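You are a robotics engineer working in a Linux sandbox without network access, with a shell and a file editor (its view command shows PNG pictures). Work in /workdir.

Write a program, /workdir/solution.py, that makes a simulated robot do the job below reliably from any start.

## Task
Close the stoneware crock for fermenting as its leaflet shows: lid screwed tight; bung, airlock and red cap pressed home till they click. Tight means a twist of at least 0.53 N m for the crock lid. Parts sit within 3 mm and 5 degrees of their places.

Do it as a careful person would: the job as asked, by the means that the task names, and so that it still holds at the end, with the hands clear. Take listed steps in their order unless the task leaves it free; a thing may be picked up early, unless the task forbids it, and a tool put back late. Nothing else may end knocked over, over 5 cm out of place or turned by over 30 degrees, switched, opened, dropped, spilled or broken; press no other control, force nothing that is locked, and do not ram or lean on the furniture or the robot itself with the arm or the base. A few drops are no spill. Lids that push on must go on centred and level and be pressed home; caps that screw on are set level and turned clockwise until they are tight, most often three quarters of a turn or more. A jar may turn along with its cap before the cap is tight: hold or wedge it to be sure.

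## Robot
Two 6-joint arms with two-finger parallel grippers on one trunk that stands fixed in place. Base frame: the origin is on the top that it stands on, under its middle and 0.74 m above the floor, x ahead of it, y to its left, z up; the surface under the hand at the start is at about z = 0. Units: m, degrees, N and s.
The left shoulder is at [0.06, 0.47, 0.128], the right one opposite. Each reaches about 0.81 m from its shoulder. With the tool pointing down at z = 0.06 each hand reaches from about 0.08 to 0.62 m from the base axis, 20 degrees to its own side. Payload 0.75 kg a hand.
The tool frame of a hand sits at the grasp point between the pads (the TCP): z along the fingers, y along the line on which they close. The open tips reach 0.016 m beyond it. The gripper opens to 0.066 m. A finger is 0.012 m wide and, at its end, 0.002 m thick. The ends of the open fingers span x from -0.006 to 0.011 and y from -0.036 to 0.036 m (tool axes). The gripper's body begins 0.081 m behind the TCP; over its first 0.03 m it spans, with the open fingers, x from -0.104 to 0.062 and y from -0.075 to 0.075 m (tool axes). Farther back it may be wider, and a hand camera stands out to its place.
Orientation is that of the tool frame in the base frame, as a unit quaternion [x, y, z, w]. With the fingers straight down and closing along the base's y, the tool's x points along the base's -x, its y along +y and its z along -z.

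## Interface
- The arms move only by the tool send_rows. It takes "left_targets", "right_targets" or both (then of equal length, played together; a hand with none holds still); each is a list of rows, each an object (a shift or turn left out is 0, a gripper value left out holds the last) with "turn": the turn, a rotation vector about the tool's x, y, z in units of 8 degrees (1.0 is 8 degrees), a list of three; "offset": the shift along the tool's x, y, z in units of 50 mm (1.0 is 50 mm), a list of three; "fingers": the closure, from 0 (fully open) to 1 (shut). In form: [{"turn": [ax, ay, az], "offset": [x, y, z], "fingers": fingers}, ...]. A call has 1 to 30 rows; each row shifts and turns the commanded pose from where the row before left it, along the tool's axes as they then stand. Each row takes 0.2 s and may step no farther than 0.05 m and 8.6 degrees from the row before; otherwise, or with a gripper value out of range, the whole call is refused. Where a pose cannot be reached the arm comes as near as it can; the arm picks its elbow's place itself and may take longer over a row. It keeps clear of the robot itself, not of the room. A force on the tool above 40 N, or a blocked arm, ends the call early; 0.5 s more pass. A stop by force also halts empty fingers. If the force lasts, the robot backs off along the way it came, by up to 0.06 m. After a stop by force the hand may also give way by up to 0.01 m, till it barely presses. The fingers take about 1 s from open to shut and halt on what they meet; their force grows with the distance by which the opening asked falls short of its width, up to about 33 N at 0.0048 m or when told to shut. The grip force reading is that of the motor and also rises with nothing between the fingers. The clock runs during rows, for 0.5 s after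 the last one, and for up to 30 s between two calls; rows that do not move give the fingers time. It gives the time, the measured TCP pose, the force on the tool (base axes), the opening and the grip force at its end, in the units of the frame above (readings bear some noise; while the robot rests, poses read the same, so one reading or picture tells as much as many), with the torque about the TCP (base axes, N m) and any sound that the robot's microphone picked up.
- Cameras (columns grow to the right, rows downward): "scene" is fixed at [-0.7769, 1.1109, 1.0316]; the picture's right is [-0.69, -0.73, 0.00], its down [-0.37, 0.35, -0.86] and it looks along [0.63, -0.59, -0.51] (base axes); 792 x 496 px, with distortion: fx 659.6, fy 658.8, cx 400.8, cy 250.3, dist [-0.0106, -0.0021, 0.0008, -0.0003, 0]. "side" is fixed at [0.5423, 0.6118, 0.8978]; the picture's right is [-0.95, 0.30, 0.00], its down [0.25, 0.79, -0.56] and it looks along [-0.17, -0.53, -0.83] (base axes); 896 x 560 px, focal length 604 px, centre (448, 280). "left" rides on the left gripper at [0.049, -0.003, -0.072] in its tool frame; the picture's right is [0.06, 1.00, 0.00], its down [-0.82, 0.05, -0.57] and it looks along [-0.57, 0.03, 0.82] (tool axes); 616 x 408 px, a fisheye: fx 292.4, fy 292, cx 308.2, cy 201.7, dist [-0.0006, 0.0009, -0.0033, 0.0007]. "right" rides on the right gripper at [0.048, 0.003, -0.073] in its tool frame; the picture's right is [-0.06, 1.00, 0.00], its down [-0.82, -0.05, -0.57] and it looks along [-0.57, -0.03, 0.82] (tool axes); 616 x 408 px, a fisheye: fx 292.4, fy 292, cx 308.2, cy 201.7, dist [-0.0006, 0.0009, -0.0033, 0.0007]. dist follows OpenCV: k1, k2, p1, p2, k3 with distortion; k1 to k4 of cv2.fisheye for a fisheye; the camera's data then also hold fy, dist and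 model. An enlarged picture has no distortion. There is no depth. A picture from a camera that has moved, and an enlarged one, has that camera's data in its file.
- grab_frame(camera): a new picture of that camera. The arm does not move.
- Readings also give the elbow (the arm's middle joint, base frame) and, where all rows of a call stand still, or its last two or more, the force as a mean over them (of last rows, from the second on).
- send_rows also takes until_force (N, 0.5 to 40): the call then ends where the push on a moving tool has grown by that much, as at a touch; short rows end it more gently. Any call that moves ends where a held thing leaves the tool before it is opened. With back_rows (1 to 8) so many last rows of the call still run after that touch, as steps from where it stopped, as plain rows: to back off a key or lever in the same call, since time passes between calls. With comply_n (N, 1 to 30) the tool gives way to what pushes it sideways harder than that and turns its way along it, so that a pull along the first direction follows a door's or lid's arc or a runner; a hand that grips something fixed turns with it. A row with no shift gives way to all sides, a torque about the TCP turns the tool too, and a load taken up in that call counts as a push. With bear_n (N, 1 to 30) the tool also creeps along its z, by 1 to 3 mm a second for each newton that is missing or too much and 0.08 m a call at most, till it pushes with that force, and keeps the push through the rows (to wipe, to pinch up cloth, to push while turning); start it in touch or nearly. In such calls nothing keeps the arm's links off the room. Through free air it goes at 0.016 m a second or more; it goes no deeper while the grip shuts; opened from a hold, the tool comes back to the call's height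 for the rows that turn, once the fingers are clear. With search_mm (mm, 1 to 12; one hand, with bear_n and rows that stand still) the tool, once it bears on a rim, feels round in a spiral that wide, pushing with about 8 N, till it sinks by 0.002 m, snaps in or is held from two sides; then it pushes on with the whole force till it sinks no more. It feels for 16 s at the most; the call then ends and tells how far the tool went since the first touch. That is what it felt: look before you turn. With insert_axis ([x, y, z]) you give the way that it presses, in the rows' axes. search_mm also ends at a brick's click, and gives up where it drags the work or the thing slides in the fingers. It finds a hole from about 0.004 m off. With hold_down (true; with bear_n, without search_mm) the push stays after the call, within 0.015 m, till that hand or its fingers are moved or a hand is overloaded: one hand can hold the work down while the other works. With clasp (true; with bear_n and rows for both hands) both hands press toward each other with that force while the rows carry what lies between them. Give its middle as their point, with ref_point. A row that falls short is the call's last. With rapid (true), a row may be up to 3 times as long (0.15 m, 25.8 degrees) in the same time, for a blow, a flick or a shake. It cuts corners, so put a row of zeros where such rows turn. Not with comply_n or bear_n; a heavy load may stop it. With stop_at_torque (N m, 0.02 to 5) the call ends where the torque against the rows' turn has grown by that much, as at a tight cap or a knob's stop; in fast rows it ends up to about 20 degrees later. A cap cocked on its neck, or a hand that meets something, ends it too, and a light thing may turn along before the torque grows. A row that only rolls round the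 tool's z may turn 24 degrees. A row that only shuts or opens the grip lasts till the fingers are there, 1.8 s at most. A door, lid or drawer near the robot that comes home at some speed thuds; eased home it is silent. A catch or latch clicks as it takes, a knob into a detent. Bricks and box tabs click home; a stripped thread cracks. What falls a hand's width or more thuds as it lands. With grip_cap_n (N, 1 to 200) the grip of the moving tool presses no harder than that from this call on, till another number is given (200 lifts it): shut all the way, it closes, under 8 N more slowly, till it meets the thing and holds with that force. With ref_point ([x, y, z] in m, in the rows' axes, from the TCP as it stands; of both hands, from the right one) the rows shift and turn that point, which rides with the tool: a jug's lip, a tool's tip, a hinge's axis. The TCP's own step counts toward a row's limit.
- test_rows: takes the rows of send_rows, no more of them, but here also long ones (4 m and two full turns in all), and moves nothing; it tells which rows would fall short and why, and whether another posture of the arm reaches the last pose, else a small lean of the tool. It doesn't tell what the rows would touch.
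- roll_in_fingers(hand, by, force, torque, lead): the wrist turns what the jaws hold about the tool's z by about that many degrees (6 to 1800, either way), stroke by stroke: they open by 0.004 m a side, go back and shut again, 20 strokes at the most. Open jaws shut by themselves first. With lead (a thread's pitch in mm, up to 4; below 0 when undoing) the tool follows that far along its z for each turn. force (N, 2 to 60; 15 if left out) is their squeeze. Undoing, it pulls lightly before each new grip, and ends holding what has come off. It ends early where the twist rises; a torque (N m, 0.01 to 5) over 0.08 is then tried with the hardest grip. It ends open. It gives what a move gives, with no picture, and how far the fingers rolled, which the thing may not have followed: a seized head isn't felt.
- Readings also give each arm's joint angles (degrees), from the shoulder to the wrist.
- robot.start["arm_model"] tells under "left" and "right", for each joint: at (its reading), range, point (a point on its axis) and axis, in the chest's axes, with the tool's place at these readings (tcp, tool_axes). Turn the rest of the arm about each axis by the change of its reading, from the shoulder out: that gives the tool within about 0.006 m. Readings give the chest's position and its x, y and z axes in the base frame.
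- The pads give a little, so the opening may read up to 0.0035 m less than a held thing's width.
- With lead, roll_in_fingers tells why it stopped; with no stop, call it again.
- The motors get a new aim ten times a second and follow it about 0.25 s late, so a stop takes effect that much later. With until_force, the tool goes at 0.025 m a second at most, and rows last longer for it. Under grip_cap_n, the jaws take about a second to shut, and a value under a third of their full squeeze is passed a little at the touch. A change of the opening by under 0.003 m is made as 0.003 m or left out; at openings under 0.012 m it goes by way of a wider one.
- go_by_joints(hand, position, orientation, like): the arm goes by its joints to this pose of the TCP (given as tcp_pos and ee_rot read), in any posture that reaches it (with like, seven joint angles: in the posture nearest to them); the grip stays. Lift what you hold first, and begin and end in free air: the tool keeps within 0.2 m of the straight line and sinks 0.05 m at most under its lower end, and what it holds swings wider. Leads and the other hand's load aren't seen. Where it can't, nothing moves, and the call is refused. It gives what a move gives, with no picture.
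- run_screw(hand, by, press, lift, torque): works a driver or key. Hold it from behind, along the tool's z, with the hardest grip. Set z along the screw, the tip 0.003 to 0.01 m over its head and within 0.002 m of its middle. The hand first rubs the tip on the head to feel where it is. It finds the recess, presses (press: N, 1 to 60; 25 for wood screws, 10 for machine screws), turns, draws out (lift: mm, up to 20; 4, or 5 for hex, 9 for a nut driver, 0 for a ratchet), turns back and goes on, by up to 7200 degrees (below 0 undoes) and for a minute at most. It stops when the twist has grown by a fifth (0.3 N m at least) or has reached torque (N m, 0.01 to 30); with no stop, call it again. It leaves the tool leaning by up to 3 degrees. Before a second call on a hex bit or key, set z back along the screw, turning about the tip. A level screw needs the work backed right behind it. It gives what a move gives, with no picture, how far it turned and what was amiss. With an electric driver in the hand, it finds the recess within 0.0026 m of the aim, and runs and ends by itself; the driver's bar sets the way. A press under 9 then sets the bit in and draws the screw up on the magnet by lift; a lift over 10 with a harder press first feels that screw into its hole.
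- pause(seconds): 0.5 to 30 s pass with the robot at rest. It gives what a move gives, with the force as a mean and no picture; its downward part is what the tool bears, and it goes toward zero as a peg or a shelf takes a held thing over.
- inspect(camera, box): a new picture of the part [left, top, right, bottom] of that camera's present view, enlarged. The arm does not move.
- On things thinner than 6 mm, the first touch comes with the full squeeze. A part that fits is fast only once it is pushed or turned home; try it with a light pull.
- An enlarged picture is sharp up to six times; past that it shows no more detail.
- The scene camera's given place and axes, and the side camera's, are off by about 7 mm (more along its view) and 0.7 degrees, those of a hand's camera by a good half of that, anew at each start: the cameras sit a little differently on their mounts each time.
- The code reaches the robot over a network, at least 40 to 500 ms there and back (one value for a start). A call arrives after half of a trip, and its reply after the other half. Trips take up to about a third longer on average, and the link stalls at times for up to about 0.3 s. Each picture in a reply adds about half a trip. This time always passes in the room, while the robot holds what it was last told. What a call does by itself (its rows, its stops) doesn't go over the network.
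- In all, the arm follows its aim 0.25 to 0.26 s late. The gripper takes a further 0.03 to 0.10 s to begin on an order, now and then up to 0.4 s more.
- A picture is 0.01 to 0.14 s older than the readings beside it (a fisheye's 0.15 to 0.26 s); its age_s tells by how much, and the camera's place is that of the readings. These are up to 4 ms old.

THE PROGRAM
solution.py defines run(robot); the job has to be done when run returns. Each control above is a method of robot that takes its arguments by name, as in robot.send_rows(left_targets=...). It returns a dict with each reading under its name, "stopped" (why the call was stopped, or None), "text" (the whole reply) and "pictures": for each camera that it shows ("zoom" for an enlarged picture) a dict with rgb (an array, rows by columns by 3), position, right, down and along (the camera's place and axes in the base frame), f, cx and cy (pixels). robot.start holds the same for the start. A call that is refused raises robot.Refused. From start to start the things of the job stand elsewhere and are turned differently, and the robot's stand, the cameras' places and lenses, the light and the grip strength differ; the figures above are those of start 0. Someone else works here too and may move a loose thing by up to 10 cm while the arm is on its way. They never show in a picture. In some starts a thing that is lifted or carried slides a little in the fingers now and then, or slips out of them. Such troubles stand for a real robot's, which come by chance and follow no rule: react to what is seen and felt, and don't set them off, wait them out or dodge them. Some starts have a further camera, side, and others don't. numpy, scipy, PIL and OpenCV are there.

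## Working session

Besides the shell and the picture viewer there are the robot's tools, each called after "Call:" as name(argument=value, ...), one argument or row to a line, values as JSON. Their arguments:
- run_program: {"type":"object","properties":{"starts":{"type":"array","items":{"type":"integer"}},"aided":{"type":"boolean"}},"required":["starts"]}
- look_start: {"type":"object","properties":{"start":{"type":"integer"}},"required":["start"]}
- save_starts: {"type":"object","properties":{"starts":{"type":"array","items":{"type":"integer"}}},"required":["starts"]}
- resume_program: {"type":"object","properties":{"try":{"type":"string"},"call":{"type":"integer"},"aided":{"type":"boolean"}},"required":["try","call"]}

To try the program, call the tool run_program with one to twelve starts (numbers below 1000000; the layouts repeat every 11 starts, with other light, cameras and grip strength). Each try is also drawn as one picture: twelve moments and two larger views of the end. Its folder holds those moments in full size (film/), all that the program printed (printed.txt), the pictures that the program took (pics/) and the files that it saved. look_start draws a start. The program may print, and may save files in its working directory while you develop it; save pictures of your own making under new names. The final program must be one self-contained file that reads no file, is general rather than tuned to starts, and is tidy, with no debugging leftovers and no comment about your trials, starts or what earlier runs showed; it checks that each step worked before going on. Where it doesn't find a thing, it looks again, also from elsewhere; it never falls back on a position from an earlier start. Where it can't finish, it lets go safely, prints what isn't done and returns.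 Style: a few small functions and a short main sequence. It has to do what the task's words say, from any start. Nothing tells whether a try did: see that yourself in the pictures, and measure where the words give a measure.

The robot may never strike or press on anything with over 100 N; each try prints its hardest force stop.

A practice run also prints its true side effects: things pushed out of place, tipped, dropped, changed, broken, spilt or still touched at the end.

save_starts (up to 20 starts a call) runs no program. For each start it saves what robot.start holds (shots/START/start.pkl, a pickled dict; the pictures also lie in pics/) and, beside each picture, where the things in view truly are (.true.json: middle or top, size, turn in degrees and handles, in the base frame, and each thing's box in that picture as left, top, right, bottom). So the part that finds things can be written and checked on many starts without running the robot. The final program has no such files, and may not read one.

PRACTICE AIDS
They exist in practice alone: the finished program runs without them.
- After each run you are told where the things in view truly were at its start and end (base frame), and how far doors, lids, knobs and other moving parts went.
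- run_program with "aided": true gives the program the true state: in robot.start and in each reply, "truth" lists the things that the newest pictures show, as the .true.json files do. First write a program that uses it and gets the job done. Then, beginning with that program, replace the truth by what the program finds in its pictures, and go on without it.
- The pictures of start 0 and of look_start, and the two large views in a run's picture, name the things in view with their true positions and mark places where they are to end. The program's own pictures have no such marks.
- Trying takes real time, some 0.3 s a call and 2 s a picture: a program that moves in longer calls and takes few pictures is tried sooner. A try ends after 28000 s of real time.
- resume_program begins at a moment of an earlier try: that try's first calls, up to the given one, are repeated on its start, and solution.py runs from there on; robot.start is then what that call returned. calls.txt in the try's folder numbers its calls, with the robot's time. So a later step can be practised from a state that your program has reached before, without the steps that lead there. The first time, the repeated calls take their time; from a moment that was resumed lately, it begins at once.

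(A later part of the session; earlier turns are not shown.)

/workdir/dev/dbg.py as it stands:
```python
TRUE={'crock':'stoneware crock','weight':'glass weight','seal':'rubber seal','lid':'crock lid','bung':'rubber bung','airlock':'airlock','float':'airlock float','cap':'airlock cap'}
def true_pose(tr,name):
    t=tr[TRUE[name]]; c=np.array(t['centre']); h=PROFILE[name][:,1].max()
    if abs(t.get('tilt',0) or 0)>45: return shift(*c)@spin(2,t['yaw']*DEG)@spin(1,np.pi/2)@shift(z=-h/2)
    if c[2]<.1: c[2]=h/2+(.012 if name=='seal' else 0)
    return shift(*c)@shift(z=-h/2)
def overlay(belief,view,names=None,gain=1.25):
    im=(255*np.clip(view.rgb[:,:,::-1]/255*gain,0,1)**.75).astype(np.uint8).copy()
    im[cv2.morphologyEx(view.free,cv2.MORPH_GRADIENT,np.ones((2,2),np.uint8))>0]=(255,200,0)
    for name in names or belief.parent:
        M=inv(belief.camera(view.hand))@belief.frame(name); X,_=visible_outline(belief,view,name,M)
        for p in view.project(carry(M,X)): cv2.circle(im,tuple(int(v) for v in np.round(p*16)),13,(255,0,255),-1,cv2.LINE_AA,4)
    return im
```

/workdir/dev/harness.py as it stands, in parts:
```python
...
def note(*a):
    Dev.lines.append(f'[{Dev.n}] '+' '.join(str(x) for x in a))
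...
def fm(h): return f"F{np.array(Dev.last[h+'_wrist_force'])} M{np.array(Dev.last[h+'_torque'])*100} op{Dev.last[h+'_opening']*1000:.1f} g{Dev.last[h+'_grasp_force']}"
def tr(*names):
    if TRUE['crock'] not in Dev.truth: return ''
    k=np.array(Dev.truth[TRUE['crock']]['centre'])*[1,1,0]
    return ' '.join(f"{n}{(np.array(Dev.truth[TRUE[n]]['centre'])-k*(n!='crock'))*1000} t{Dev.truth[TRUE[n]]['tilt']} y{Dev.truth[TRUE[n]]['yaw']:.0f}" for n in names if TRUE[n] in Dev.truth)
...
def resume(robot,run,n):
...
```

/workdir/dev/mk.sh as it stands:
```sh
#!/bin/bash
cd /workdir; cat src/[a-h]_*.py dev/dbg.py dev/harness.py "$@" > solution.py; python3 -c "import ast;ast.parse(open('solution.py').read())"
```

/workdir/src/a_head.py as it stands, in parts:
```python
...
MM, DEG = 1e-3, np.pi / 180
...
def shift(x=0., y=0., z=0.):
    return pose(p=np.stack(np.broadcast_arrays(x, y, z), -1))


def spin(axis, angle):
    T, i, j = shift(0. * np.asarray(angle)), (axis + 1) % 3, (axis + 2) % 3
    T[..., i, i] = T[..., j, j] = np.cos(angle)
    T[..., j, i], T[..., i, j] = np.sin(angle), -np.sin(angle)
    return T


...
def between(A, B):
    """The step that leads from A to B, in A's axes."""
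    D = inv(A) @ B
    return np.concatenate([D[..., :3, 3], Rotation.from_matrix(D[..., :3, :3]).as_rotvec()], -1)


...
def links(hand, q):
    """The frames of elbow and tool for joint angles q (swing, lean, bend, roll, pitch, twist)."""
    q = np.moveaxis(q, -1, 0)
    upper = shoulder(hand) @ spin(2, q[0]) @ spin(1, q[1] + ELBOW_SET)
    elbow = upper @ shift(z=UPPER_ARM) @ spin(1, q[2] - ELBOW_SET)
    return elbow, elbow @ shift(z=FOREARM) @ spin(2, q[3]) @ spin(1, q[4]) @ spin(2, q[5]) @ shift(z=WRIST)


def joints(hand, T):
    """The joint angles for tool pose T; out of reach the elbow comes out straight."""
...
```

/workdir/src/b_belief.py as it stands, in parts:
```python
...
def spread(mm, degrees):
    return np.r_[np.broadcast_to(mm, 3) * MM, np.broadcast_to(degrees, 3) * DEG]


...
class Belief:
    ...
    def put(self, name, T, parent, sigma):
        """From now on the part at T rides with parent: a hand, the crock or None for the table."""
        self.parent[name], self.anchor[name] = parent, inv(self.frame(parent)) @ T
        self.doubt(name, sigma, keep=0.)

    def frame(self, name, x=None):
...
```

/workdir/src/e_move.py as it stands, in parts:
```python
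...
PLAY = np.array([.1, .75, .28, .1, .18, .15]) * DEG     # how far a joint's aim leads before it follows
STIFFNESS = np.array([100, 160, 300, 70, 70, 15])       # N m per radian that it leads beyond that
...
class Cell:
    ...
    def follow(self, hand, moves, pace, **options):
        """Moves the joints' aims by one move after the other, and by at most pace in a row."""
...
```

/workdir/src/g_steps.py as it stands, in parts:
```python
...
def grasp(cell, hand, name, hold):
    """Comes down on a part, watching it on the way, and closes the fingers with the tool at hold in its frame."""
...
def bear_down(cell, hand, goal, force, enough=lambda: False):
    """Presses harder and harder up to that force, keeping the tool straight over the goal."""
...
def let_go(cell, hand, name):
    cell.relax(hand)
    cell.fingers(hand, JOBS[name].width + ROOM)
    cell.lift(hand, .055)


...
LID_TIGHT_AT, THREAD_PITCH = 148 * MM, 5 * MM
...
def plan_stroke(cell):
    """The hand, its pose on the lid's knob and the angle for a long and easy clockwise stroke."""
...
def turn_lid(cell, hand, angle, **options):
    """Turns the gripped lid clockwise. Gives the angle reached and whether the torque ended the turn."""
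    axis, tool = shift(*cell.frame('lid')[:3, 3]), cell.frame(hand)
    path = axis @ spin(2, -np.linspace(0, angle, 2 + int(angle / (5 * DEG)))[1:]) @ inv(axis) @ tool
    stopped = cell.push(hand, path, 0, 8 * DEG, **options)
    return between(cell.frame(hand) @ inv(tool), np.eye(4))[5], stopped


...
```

```bash
cd /workdir; cat > dev/e14.py <<'EOF'
def jacobian(hand, q):
    tool = links(hand, q)[1]
    v = between(tool, links(hand, q + 1e-6 * np.eye(6))[1]) / 1e-6
    return np.c_[v[:, :3] @ tool[:3, :3].T, v[:, 3:] @ tool[:3, :3].T]
def lead(self, hand):
    wrench = np.r_[self.felt[hand + '_wrist_force'], self.felt[hand + '_torque']]
    return -jacobian(hand, joints(hand, self.belief.reading[hand])) @ wrench / STIFFNESS
def lean(self, hand, path, force, twist=0, ff=1, pace=8*DEG, **options):
    q = joints(hand, np.array([self.frame(hand), *path])); moves=np.diff(q,axis=0)
    leads=[lead(self,hand)]+[-jacobian(hand,a)@[0,0,force,0,0,twist]/STIFFNESS+ff*PLAY*np.clip(m/(.05*DEG),-1,1) for a,m in zip(q[1:],moves)]
    self.slack[hand]=np.zeros(6); self.strain[hand]=leads[0]
    r=self.follow(hand,moves+np.diff(leads,axis=0),pace,**options); self.strain[hand]=lead(self,hand)
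    note('lean',force,'q',(joints(hand,self.frame(hand))-q[-1])/DEG*10,'lead',self.strain[hand]/DEG,'wanted',leads[-1]/DEG,fm(hand),tr('lid','crock'))
    return r
def main(robot):
    cell=resume(robot,'020_start5',179)
    hand,hold,stroke=plan_stroke(cell); note('stroke',hand,stroke/DEG,np.degrees(np.arcsin(-hold[2,0])),'q',joints(hand,cell.frame('lid')@hold)/DEG)
    for k in range(6):
        grasp(cell,hand,'lid',hold)
        if k<2:
            bear_down(cell,hand,cell.frame(hand),13); angle,stopped=turn_lid(cell,hand,stroke,stop_at_torque=.4)
        else:
            f,ff=[(12,1),(12,0),(16,1),(8,1)][k-2]
            lean(cell,hand,[cell.frame(hand)],f/2,pace=.6*DEG); lean(cell,hand,[cell.frame(hand)],f,pace=.6*DEG)
            axis, tool = shift(*cell.frame('lid')[:3, 3]), cell.frame(hand)
            path = axis @ spin(2, -np.linspace(0, stroke, 13)[1:]) @ inv(axis) @ tool
            for part in (path[:4],path[4:8],path[8:]):
                if lean(cell,hand,part,f,.12,ff,stop_at_torque=.4): break
            angle=stroke
        cell.belief.put('lid', cell.frame('lid') @ shift(z=-THREAD_PITCH * angle / (2 * np.pi)), 'crock', spread(.5, (.5, .5, 0)))
        let_go(cell,hand,'lid')
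EOF
dev/mk.sh dev/e14.py
```

```text
(no output)
```

Call:
resume_program(
  try="020_start5",
  call=179,
  aided=true,
)

```text
start 5: the program ran to its end; ended at 460 s after 110 calls; force stops 0; side effects: none; picture: runs/024_start5/film.png
truly, at the start (base frame, m): stoneware crock middle [0.414, 0.009, 0.081], turned -106.0 degrees; glass weight middle [0.245, 0.245, 0.017], turned -83.0 degrees; rubber seal middle [0.43, 0.213, 0.015], turned -82.0 degrees; airlock float middle [0.251, 0.126, 0.015], turned 88.0 degrees; crock lid middle [0.443, -0.179, 0.022], turned 78.0 degrees; rubber bung middle [0.219, -0.034, 0.013], turned 118.0 degrees; airlock middle [0.23, -0.389, 0.017], turned -36.0 degrees; airlock cap middle [0.55, -0.31, 0.006], turned 176.0 degrees; airlock holder middle [0.3, -0.23, 0.013], turned -90.0 degrees; seal rest middle [0.43, 0.213, 0.006], turned -82.0 degrees; fermenting crock leaflet middle [0.634, 0.279, 0.133], turned -89.0 degrees
truly, at the end (base frame, m): stoneware crock middle [0.414, 0.009, 0.081], turned -107.0 degrees; glass weight middle [0.414, 0.01, 0.139], turned -34.0 degrees; rubber seal middle [0.414, 0.01, 0.161], turned -54.0 degrees; airlock float middle [0.251, 0.126, 0.015], turned 88.0 degrees; crock lid middle [0.414, 0.009, 0.17], turned 129.0 degrees; rubber bung middle [0.219, -0.034, 0.013], turned 118.0 degrees; airlock middle [0.23, -0.389, 0.017], turned -36.0 degrees; airlock cap middle [0.55, -0.31, 0.006], turned 176.0 degrees; seal rest middle [0.426, 0.213, 0.006], turned -82.0 degrees; airlock holder middle [0.3, -0.23, 0.013], turned -90.0 degrees; fermenting crock leaflet middle [0.634, 0.279, 0.133], turned -89.0 degrees; light switch rocker middle [0.734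, 0.1, 0.453], turned to 7.0 degrees (shut -7.0, open 7.0); lemon quarter middle [0.221, -0.675, 0.019], turned -38.0 degrees; lemon quarter middle [0.124, -0.67, 0.019], turned -55.0 degrees
truly, parts that move: light switch rocker turns from -7 (shut) to 7 (open) degrees: 7 at the start, 7 to 7 on the way, 7 at the end
```

```bash
cd /workdir; grep -vE "look " runs/024_start5/notes.txt | cut -c1-250 | sed 's/op[0-9.]* g[0-9.]*//; s/  */ /g'
```

```text
[179] stroke left 59.99999999999999 25.000000000000004 q [-58. 31.2 54.9 15.7 74.5 -39.6]
[189] grasp lid miss[-0.6 0.8 0.3 -0.6 -0.6 0.1] F[ 5.5 -6.8 -0.7] M[ 9. -13. -1.] 
[190] push 4 off[-0. 0.4 -0.2 -0.1 0.2 0.1] F[ 4.7 -7. 2.2] M[14. 5. 2.] c[414,9,81]t0
[191] push 4 off[ 0.1 0.6 -0.1 -0. 0.1 0.2] F[0.5 2.8 1. ] M[-38. -21. -7.] c[414,9,81]t0
[192] push 4 off[ 0.2 0.6 -0.1 -0. 0.1 0.2] F[ 7. -8.1 15.1] M[ 0. 32. 11.] c[414,9,81]t0
[193] turn_lid 60 False lid[ -1. 0. 175.] t0 y69 crock[414. 9. 81.] t0 y-107 F[-0.7 2.5 0.7] M[-11. -22. 19.] 
[194] relax [-0.3 2.9 0. -0.3 1.1 0.7] F[ 12.5 -13.2 3. ] M[ 19. 33. -13.] c[414,9,81]t0
[196] let_go lid[ 0. 0. 174.] t0 y70 crock[414. 9. 81.] t0 y-107 F[-5.7 6.5 -2.9] M[-10. -4. -2.] 
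[207] grasp lid miss[ 0.6 -0. -0.7 -0. 0.2 -0.6] F[ 3.3 -5.5 0. ] M[4. 0. 4.] 
[208] push 4 off[ 0.1 0.1 -0.1 -0. 0. 0. ] F[ 0.4 3. -1.1] M[-22. -35. 0.] c[414,9,81]t0
[209] push 4 off[ 0.1 0.1 -0.1 -0.1 -0.1 -0. ] F[ 7.4 -13.1 10.9] M[40. 13. 14.] c[414,9,81]t0
[210] push 2 off[-0.1 0.4 0. -0. 0. 0.2] F[-0.1 2. -0.8] M[-41. -16. -18.] c[414,9,81]t0
[211] push 4 off[ 0.2 0.2 -0.2 -0. 0.1 0.2] F[1.9 0. 6.8] M[-41. -25. -16.] c[414,9,81]t0
[212] push 4 off[ 0.2 0.2 -0.1 -0. 0. 0.2] F[ 7.4 -11.8 19.4] M[-17. 31. -5.] c[414,9,81]t0
[213] turn_lid 60 False lid[ 0. 0. 174.] t0 y10 crock[414. 9. 81.] t0 y-107 F[ 2.3 -0.2 10. ] M[-27. -68. 19.] 
[214] relax [-0.4 3.7 1. -0.5 1.1 0.5] F[ 5. -7.4 -1.2] M[ -7. -10. -2.] c[414,9,81]t0
[216] let_go lid[ 0. 0. 174.] t0 y10 crock[414. 9. 81.] t0 y-107 F[-1.2 3.3 -4.1] M[-15. -11. -2.] 
[226] grasp lid miss[ 0.3 0.2 1.1 -0.8 -0.7 0.5] F[ 7.7 -12.9 0.5] M[12. 5. 8.] 
[227] lean 6.0 q [ 1.5 -0.8 1.7 -0.6 -10.1 5. ] lead [-0.7 0.1 -0.3 -0.4 -1.6 -0.6] wanted [ 0. 1.2 0.4 -0.3 0.3 0. ] F[-2.5 6.5 1.1] M[76. 19. 14.] lid[ 1. -1. 174.] t1 y10 crock[415. 8. 82.] t1 y-106
[228] lean 12 q [-0.9 -0.1 1.2 0.1 5.8 -1.6] lead [ 0.8 3.8 1.5 -0.2 2. 0.7] wanted [ 0. 2.5 0.8 -0.5 0.6 0. ] F[ 1.5 -6.3 19.4] M[-15. 44. 5.] lid[ 0. 0. 174.] t0 y10 crock[414. 9. 81.] t0 y-106
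[229] lean 12 q [-1. -1.6 4. 4.5 -4.5 -7.6] lead [-0.8 1.9 0.8 -0.5 1.1 0.6] wanted [ 0. 1.7 1.1 -0.3 0.6 0.6] F[ 3.8 -1.9 10. ] M[11. 5. 21.] lid[ 0. 0. 173.] t0 y-10 crock[414. 9. 81.] t0 y-106
[230] lean 12 q [ 3.7 -4.2 9.2 -7. -9.7 11.4] lead [ 0. 1.1 -0.1 -0.1 -1.2 0.2] wanted [0. 3.2 0.6 0. 1. 0.6] F[-6.6 8.3 4.1] M[ 7. -10. 11.] lid[ 0. 0. 173.] t0 y-31 crock[414. 9. 81.] t0 y-106
[231] lean 12 q [ 2.1 6.9 -10.7 -0.1 10.5 4. ] lead [0.3 3.1 1.1 0.6 1.1 0.2] wanted [0. 3.2 0.6 0.3 0.9 0.6] F[-1.8 0.4 14. ] M[-39. -40. 19.] lid[ 0. 0. 173.] t0 y-51 crock[414. 9. 81.] t0 y-107
[232] relax [0.3 3.1 1.1 0.6 1.1 0.2] F[ 7.6 -7.5 8.8] M[ 36. 17. -14.] c[414,9,81]t0
[234] let_go lid[ 0. 0. 173.] t0 y-51 crock[414. 9. 81.] t0 y-107 F[-9.3 11.6 -5.5] M[-14. -5. 1.] 
[243] grasp lid miss[ 0.3 0.3 0.5 -1.1 0.2 -0.7] F[ 7.9 -13. 2.6] M[50. 7. 13.] 
[244] lean 6.0 q [ 0.6 0.7 -1.2 -0.8 -3.7 5. ] lead [-0.8 -0. -0.4 -0.4 -1.8 -0.2] wanted [-0. 1.2 0.4 -0.3 0.3 -0. ] F[-3.1 7.7 0.1] M[67. 18. 23.] lid[ 1. -1. 173.] t0 y-51 crock[414. 9. 81.] t0 y-107
[245] lean 12 q [ 0.4 1. -1.3 -0.4 5.2 -4.9] lead [0.4 2.4 0.6 0.1 0.3 0.5] wanted [ 0. 2.5 0.8 -0.5 0.6 0. ] F[-3.7 3.9 9.8] M[-77. 7. -24.] lid[ 0. 0. 173.] t0 y-51 crock[414. 9. 81.] t0 y-107
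[246] lean 12 q [-0. 0.2 0.3 1.7 0.4 -5.2] lead [-0.2 4. 2. -0.6 3.4 0.5] wanted [-0.1 2.5 0.9 -0.3 0.8 0.4] F[ 8.5 -10.9 20.8] M[ 5. 9. 15.] lid[ 0. 0. 172.] t0 y-70 crock[414. 9. 81.] t0 y-107
[247] lean 12 q [ 3. -2. 5.4 -5.8 -11.8 9.3] lead [-0.1 0.6 -0.2 0. -1.3 0.4] wanted [-0.1 2.5 0.9 0.1 0.8 0.4] F[-6.8 9.1 1.4] M[-22. -14. 10.] lid[ 1. 0. 173.] t1 y-91 crock[414. 8. 82.] t1 y-107
[248] lean 12 q [ 0.1 -2.5 4.9 4.5 -2.8 -0.3] lead [-0.4 3. 1.5 0.3 2.7 0.1] wanted [-0.1 2.5 0.9 0.4 0.7 0.4] F[ 7.1 -7.5 15.4] M[ -5. -13. 9.] lid[ 0. 0. 172.] t0 y-110 crock[413. 10. 81.] t0 y-107
[249] relax [-0.4 3. 1.5 0.3 2.7 0.1] F[-2.2 0.7 1.3] M[25. 10. -1.] c[414,9,81]t0
[251] let_go lid[ 0. 0. 172.] t0 y-110 crock[414. 9. 81.] t0 y-107 F[-8.4 10.5 -5.9] M[-17. -11. 2.] 
[263] grasp lid miss[-0.1 0.2 1. 0.1 0.5 -0.3] F[ 5.3 -5.5 -2.1] M[-40. -28. -14.] 
[264] lean 8.0 q [ 0.4 -2.8 6. 0.4 -6.7 0.2] lead [ 0.1 1.2 0.1 -0.3 -0.8 -0.1] wanted [ 0. 1.6 0.6 -0.4 0.4 0. ] F[-4.7 5.8 4.9] M[ 13. -22. 9.] lid[ 0. 0. 172.] t0 y-110 crock[414. 9. 81.] t0 y-107
[265] lean 16 q [ 0.5 0.2 -0.4 -0.9 0.9 -0.4] lead [ 0.4 4.2 1.9 -0.8 3.1 0.2] wanted [-0. 3.3 1.1 -0.7 0.9 -0. ] F[ 5.7 -9.5 21.5] M[-24. 17. -10.] lid[ 0. 0. 172.] t0 y-110 crock[414. 9. 81.] t0 y-107
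[266] lean 16 q [ 0.4 -0.9 2.3 0.7 -3.4 3.8] lead [-0.6 2.9 1. -0.5 0.9 0.5] wanted [ 0. 2.5 1.5 -0.4 0.9 0.6] F[ 1.5 0.9 14.1] M[ 7. 18. 12.] lid[ 0. 0. 172.] t0 y-130 crock[414. 9. 81.] t0 y-107
[267] lean 16 q [ 3.2 0.4 0.3 -6.3 0.2 12.4] lead [ 0. 2.3 0.3 -0.2 -0.8 -0.4] wanted [0. 4. 0.9 0.1 1.3 0.6] F[-7.7 9.8 9.2] M[ -4. -51. 10.] lid[ 0. 0. 171.] t0 y-151 crock[414. 9. 81.] t0 y-107
[268] lean 16 q [ 1.1 -0.6 3.1 1.6 -3.6 2.4] lead [0.2 3.6 1.3 0.6 1.3 0.1] wanted [0. 4. 0.9 0.5 1.1 0.6] F[-1. -0.4 16.9] M[-17. -33. 18.] lid[ 0. 0. 171.] t0 y-170 crock[414. 9. 81.] t0 y-107
[269] relax [0.2 3.6 1.3 0.6 1.3 0.1] F[-3.9 4.9 0.4] M[-39. -1. -3.] c[414,9,81]t0
[271] let_go lid[ 0. 0. 171.] t0 y-170 crock[414. 9. 81.] t0 y-107 F[-8.8 10. -6.1] M[-17. -5. 3.] 
[281] grasp lid miss[ 1.2 -0.5 -0.8 -0.1 0. -0.5] F[ 0.3 1.2 -4.5] M[-2. -2. -4.] 
[282] lean 4.0 q [ 0.2 -1.6 3.5 0.2 -3.8 0.6] lead [ 0.3 0.6 0.5 -0.1 1.5 -0. ] wanted [ 0. 0.8 0.3 -0.2 0.2 0. ] F[ 3.7 -5.9 3.2] M[-30. -14. -13.] lid[ 0. 0. 171.] t0 y-170 crock[414. 9. 81.] t0 y-107
[283] lean 8 q [-0.1 -0.4 1.1 1. -1.4 -0.6] lead [ 0.3 2.9 1.1 -0.4 1.1 0.1] wanted [-0. 1.6 0.6 -0.3 0.4 -0. ] F[ 1.3 -3.3 14.8] M[17. 31. 5.] lid[ 0. 0. 171.] t0 y-170 crock[414. 9. 81.] t0 y-107
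[284] lean 8 q [ 1. -1.2 2.5 -1.7 -2.8 3.2] lead [-0.5 0.6 0.3 -0.3 0.2 0.5] wanted [ 0. 0.9 0.9 -0.3 0.3 0.6] F[ 2.1 -0.5 3.3] M[18. 15. 16.] lid[ 0. 0. 171.] t0 y170 crock[414. 9. 81.] t0 y-107
[285] lean 8 q [ 3.5 -2.2 6.1 -7.1 -7.6 12.2] lead [ 0.3 1.1 -0.1 0. -1.3 -0.2] wanted [ 0. 2.4 0.3 -0. 0.7 0.6] F[-7.7 8.7 3.8] M[ 0. -15. 1.] lid[ 0. 0. 171.] t0 y149 crock[414. 9. 81.] t0 y-107
[286] lean 8 q [ 1.1 4.8 -7.5 2.8 7.7 -0.4] lead [-0.7 3.2 1.4 0.2 2.2 0.2] wanted [0. 2.4 0.3 0.2 0.7 0.6] F[ 5.8 -4.7 16. ] M[ 6. -16. 13.] lid[ 0. 0. 170.] t0 y130 crock[414. 9. 81.] t0 y-107
[287] relax [-0.7 3.2 1.4 0.2 2.2 0.2] F[-2.4 -1.7 0. ] M[31. 9. 0.] c[414,9,81]t0
[289] let_go lid[ 0. 0. 170.] t0 y129 crock[414. 9. 81.] t0 y-107 F[-7.8 8.8 -4.7] M[-14. -5. 3.] 
real 564 s, cpu 5 s
```

```bash
cd /workdir; for r in 019_start1 019_start4 020_start9 020_start3; do echo $r; grep -E "turn_lid|let_go lid" runs/$r/notes.txt | sed 's/op[0-9.]* g[0-9.]*//; s/  */ /g; s/lid\[[^]]*\]//; s/crock\[[^]]*\]//' | cut -c1-110 | awk 'NR==1 || NR>4' | head -16; done
```

```text
019_start1
[177] let_go  t0 y-22  t0 y16 F[ -5.7 -13.1 -6.4] M[24. -6. 0.] 
[217] let_go  t0 y75  t0 y16 F[-6.3 9.9 -5.5] M[-18. -4. 5.] 
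[228] turn_lid 117 True  t0 y-27  t0 y15 F[ 4.8 -5.7 9. ] M[ 39. 27. -57.] 
[229] turn_lid -0 False  t0 y-27  t0 y15 F[ 4.4 -3.6 11.2] M[53. 37. -9.] 
[230] turn_lid 0 False  t0 y-27  t0 y15 F[-0.6 1.6 9.1] M[ 21. -19. 65.] 
[231] turn_lid 1 False  t0 y-27  t0 y15 F[-0.5 2.6 12.5] M[23. -4. 93.] 
[234] let_go  t0 y-27  t0 y15 F[-6.3 7.9 -6. ] M[-13. -16. 5.] 
019_start4
[169] let_go  t0 y-58  t0 y-180 F[-1.3 -3. -4.3] M[23. -3. -2.] 
[204] let_go  t0 y42  t0 y-180 F[ -4.5 -10.8 -6.1] M[ 19. -11. 2.] 
[217] turn_lid 116 True  t0 y-62  t0 y-180 F[ 0.7 -0.4 0.3] M[ 15. 8. -32.] 
[218] turn_lid -0 False  t0 y-62  t0 y-180 F[ 2.4 6.1 13.5] M[-32. 73. 24.] 
[219] turn_lid 1 False  t0 y-62  t0 y-180 F[2.2 1. 8.2] M[-37. 11. 54.] 
[220] turn_lid 2 False  t0 y-62  t0 y-180 F[ 2.3 5.1 16.1] M[-51. 32. 59.] 
[221] turn_lid 1 False  t0 y-63  t0 y-180 F[ 1.5 2.1 10.9] M[-46. 10. 69.] 
[222] turn_lid 3 False  t0 y-63  t0 y-180 F[ 3. 6. 18.5] M[-46. 33. 61.] 
[223] turn_lid 2 False  t0 y-63  t0 y-180 F[ 0.5 5.4 22. ] M[-42. 18. 54.] 
[224] turn_lid 4 False  t0 y-63  t0 y-180 F[ 1. 6.1 23.9] M[-32. 19. 12.] 
[225] turn_lid 2 False  t0 y-63  t0 y-180 F[ 2.2 8.1 26.1] M[-34. 25. 15.] 
[226] turn_lid 1 False  t0 y-63  t0 y-180 F[ 2.2 5.9 18.2] M[-15. 21. 32.] 
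[229] let_go  t0 y-63  t0 y-180 F[-2.9 -9.6 -5.5] M[ 17. -11. 1.] 
020_start9
[169] let_go  t0 y-166  t0 y-129 F[ -4.3 -12. -6.5] M[27. -2. 0.] 
[212] let_go  t0 y-68  t0 y-141 F[-1.8 1.5 -5.7] M[-26. -8. 5.] 
[227] turn_lid 129 False  t0 y169  t0 y-148 F[-3.4 2.2 0.6] M[-21. -13. 18.] 
[230] let_go  t0 y169  t0 y-149 F[-1.4 1.7 -5.7] M[-22. -12. 4.] 
[245] turn_lid 24 True  t0 y156  t0 y-149 F[-2.2 7.9 -2.3] M[-54. -12. -35.] 
[249] turn_lid 0 False  t0 y156  t0 y-149 F[ 0.6 -7. 14.9] M[ -8. -14. 14.] 
[250] turn_lid 0 False  t0 y156  t0 y-149 F[ 1.9 -11.3 20.9] M[31. -6. 63.] 
[251] turn_lid 2 False  t0 y155  t0 y-149 F[ 2.2 -12.9 21.5] M[41. -5. 80.] 
[254] let_go  t0 y155  t0 y-149 F[-2.2 8. -5.4] M[-26. -4. -3.] 
020_start3
[173] let_go  t0 y85  t0 y-85 F[ 0.9 0.3 -4.8] M[10. -2. 1.] 
[214] let_go  t0 y-170  t0 y-92 F[-2. 4.5 -5.7] M[-13. -9. 2.] 
[228] turn_lid 130 False  t0 y60  t0 y-98 F[-3.3 0.7 0.6] M[-29. -35. 16.] 
[231] let_go  t0 y60  t0 y-98 F[-2.3 2.3 -4.6] M[-15. -3. 3.] 
[245] turn_lid 10 True  t0 y51  t0 y-99 F[-0.6 8.8 -1.2] M[-30. -1. -58.] 
[249] turn_lid 0 False  t0 y51  t0 y-99 F[ 1.6 -9.4 18.9] M[40. -9. 49.] 
[250] turn_lid 1 False  t0 y51  t0 y-99 F[ 1. -10. 18.7] M[32. -1. 72.] 
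[251] turn_lid 2 False  t0 y51  t0 y-99 F[ 0.6 -9.8 18.7] M[48. -3. 85.] 
[254] let_go  t0 y51  t0 y-99 F[-2.9 10. -5.9] M[-15. -11. -2.] 
```

```bash
cd /workdir; grep -vE "search" runs/020_start15/notes.txt | sed 's/  */ /g' | cut -c1-200 | tail -22; grep -h "heard" runs/0{19,2}*/notes.txt | sed 's/.*heard: //' | sort | uniq -c; grep -hE "^\[[0-9]+\] seated" runs/0{18,19,20}*/notes.txt | sed 's/  */ /g; s/ y[-0-9]*$//' | sort -k9 | cut -c1-110 | grep -E "weight|float|seal"
```

```text
[41] plan_grip ===== weight left tilt 15 worth 0.94
[45] look left crock:0.81 seal:0.95 lid:0.89 bung:0.95 weight:0.79
[49] look left zoom weight:0.82
[53] grasp weight miss[ 0.4 -0.6 1.1 0.1 -0.2 0.2] F[-0.9 -1.7 11.1] M[39. 22. 9.] op20.7 g33.0
[56] look left seal:0.95 lid:0.90 weight:0.83
[56] take bel[-18.2 193.7 62.3] tilt[-1.8 1.1] | true weight[-20. 195. 63.] t0 y-95 F[ 0.5 -0.5 -7.7] M[-21. -13. -4.] op20.7 g32.5
[60] look left crock:0.56 lid:0.73 bung:0.90 cap:0.61 weight:0.86
[61] look right crock:0.53 seal:0.66 lid:0.74 float:0.84 weight:0.76
[65] look left zoom crock:0.54 lid:0.81 cap:0.76 weight:0.81
[66] look right zoom crock!:0.37 seal!:0.41 weight:0.65
[66] align bel[ 0.4 0.6 186.8] tilt[-0.7 0. ] | true weight[ 1. 1. 187.] t1 y-124 F[ 3.7 -8.4 -1.7] M[-13. 1. -9.] op20.7 g33.0
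[81] lower bel[ 0.7 0.1 142.5] tilt[-0.7 0.3] | true weight[ 1. 0. 142.] t1 y-124 F[ 4.2 -8.9 0. ] M[11. -1. 0.] op20.7 g32.7
[82] push 2 bel[ -2.1 -0.5 142.5] tilt[-0.2 0.4] | true weight[ -2. -1. 142.] t1 y-125 F[ 2.9 -8.6 1.6] M[18. 5. 4.] op20.7 g32.9 2. -50. 81.] t0 y-180
[83] relax [ 0.3 0.8 -0.1 -0.1 0.3 -0.1] F[ 4.6 -8. 0.6] M[19. 13. 0.] op20.7 g33.7
[85] let_go weight[ -3. -2. 139.] t0 y-125 crock[252. -50. 81.] t0 y-180 F[ 2.1 -4.7 -1. ] M[14. 13. 0.] op41.8 g0.0
[87] look left zoom crock:0.72 weight:0.90
[88] look right zoom crock!:0.47 seal:0.72 weight:0.93
[88] seated False bel[ -3.5 -1.5 139.5] tilt[ 0.7 -0.4] | true weight[ -3. -2. 139.] t0 y-125
[88] PRINT weight: the weight does not sit right
[196] PRINT weight: not found: weight
real 488 s, cpu 43 s
      9 pop
     18 snap
      3 snap, pop
[132] seated True bel[ -0.9 0.9 161.7] tilt[-0.2 -0.1] | true seal[ 0. 1. 161.] t0
[123] seated True bel[ 0.9 0.8 161.3] tilt[-0.1 -0.1] | true seal[ 1. 0. 161.] t0
[129] seated True bel[ 0.3 0.5 161.2] tilt[-0.2 -0.2] | true seal[ 1. 0. 161.] t0
[126] seated True bel[ 0.6 1.3 161.2] tilt[-0.1 -0.2] | true seal[ 1. 1. 161.] t0
[131] seated True bel[ 0.3 0.6 160.7] tilt[-0. -0.2] | true seal[ 1. 1. 161.] t0
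[127] seated True bel[ 0.9 0.1 161.1] tilt[-0.2 -0.5] | true seal[ 1. 1. 161.] t0
[129] seated True bel[ 0.2 0.5 161.6] tilt[0.2 0.1] | true seal[ 1. 0. 161.] t0
[395] seated True bel[ 1.5 0.1 227.4] tilt[-0.1 0.2] | true float[ 1. 0. 228.] t0
[90] seated True bel[ 0.5 0.3 139.5] tilt[-0.2 0.5] | true weight[ 1. -1. 139.] t0
[442] seated False bel[ 2.7 1.6 225.7] tilt[0.5 0.6] | true float[ 0. -1. 228.] t0
[391] seated True bel[ -0.4 0.8 227.9] tilt[-0.3 0.6] | true float[ 0. 1. 229.] t0
[88] seated False bel[ -3.5 -1.5 139.5] tilt[ 0.7 -0.4] | true weight[ -3. -2. 139.] t0
[406] seated True bel[ 1. -0.3 227.8] tilt[-0.3 0.7] | true float[ 0. 0. 228.] t0
[84] seated True bel[ 0.4 0.9 139.3] tilt[-0.3 0.8] | true weight[ 0. 0. 139.] t0
[86] seated True bel[ -0.7 1.7 139.6] tilt[-0.3 0.8] | true weight[ 0. 1. 139.] t0
[87] seated True bel[ 0.3 -0.1 139.5] tilt[-0.2 0.8] | true weight[ 1. 0. 139.] t0
[90] seated True bel[ -1.3 1.8 139.6] tilt[-0.7 0.9] | true weight[ 0. 1. 139.] t0
[90] seated True bel[ -0.1 0.5 139.5] tilt[-0.3 1.2] | true weight[ 0. -1. 139.] t0
[87] seated True bel[ 0.6 -2.1 139. ] tilt[ 0.2 -1. ] | true weight[ 1. -1. 139.] t0grep: runs/018*/notes.txt: No such file or directory
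```

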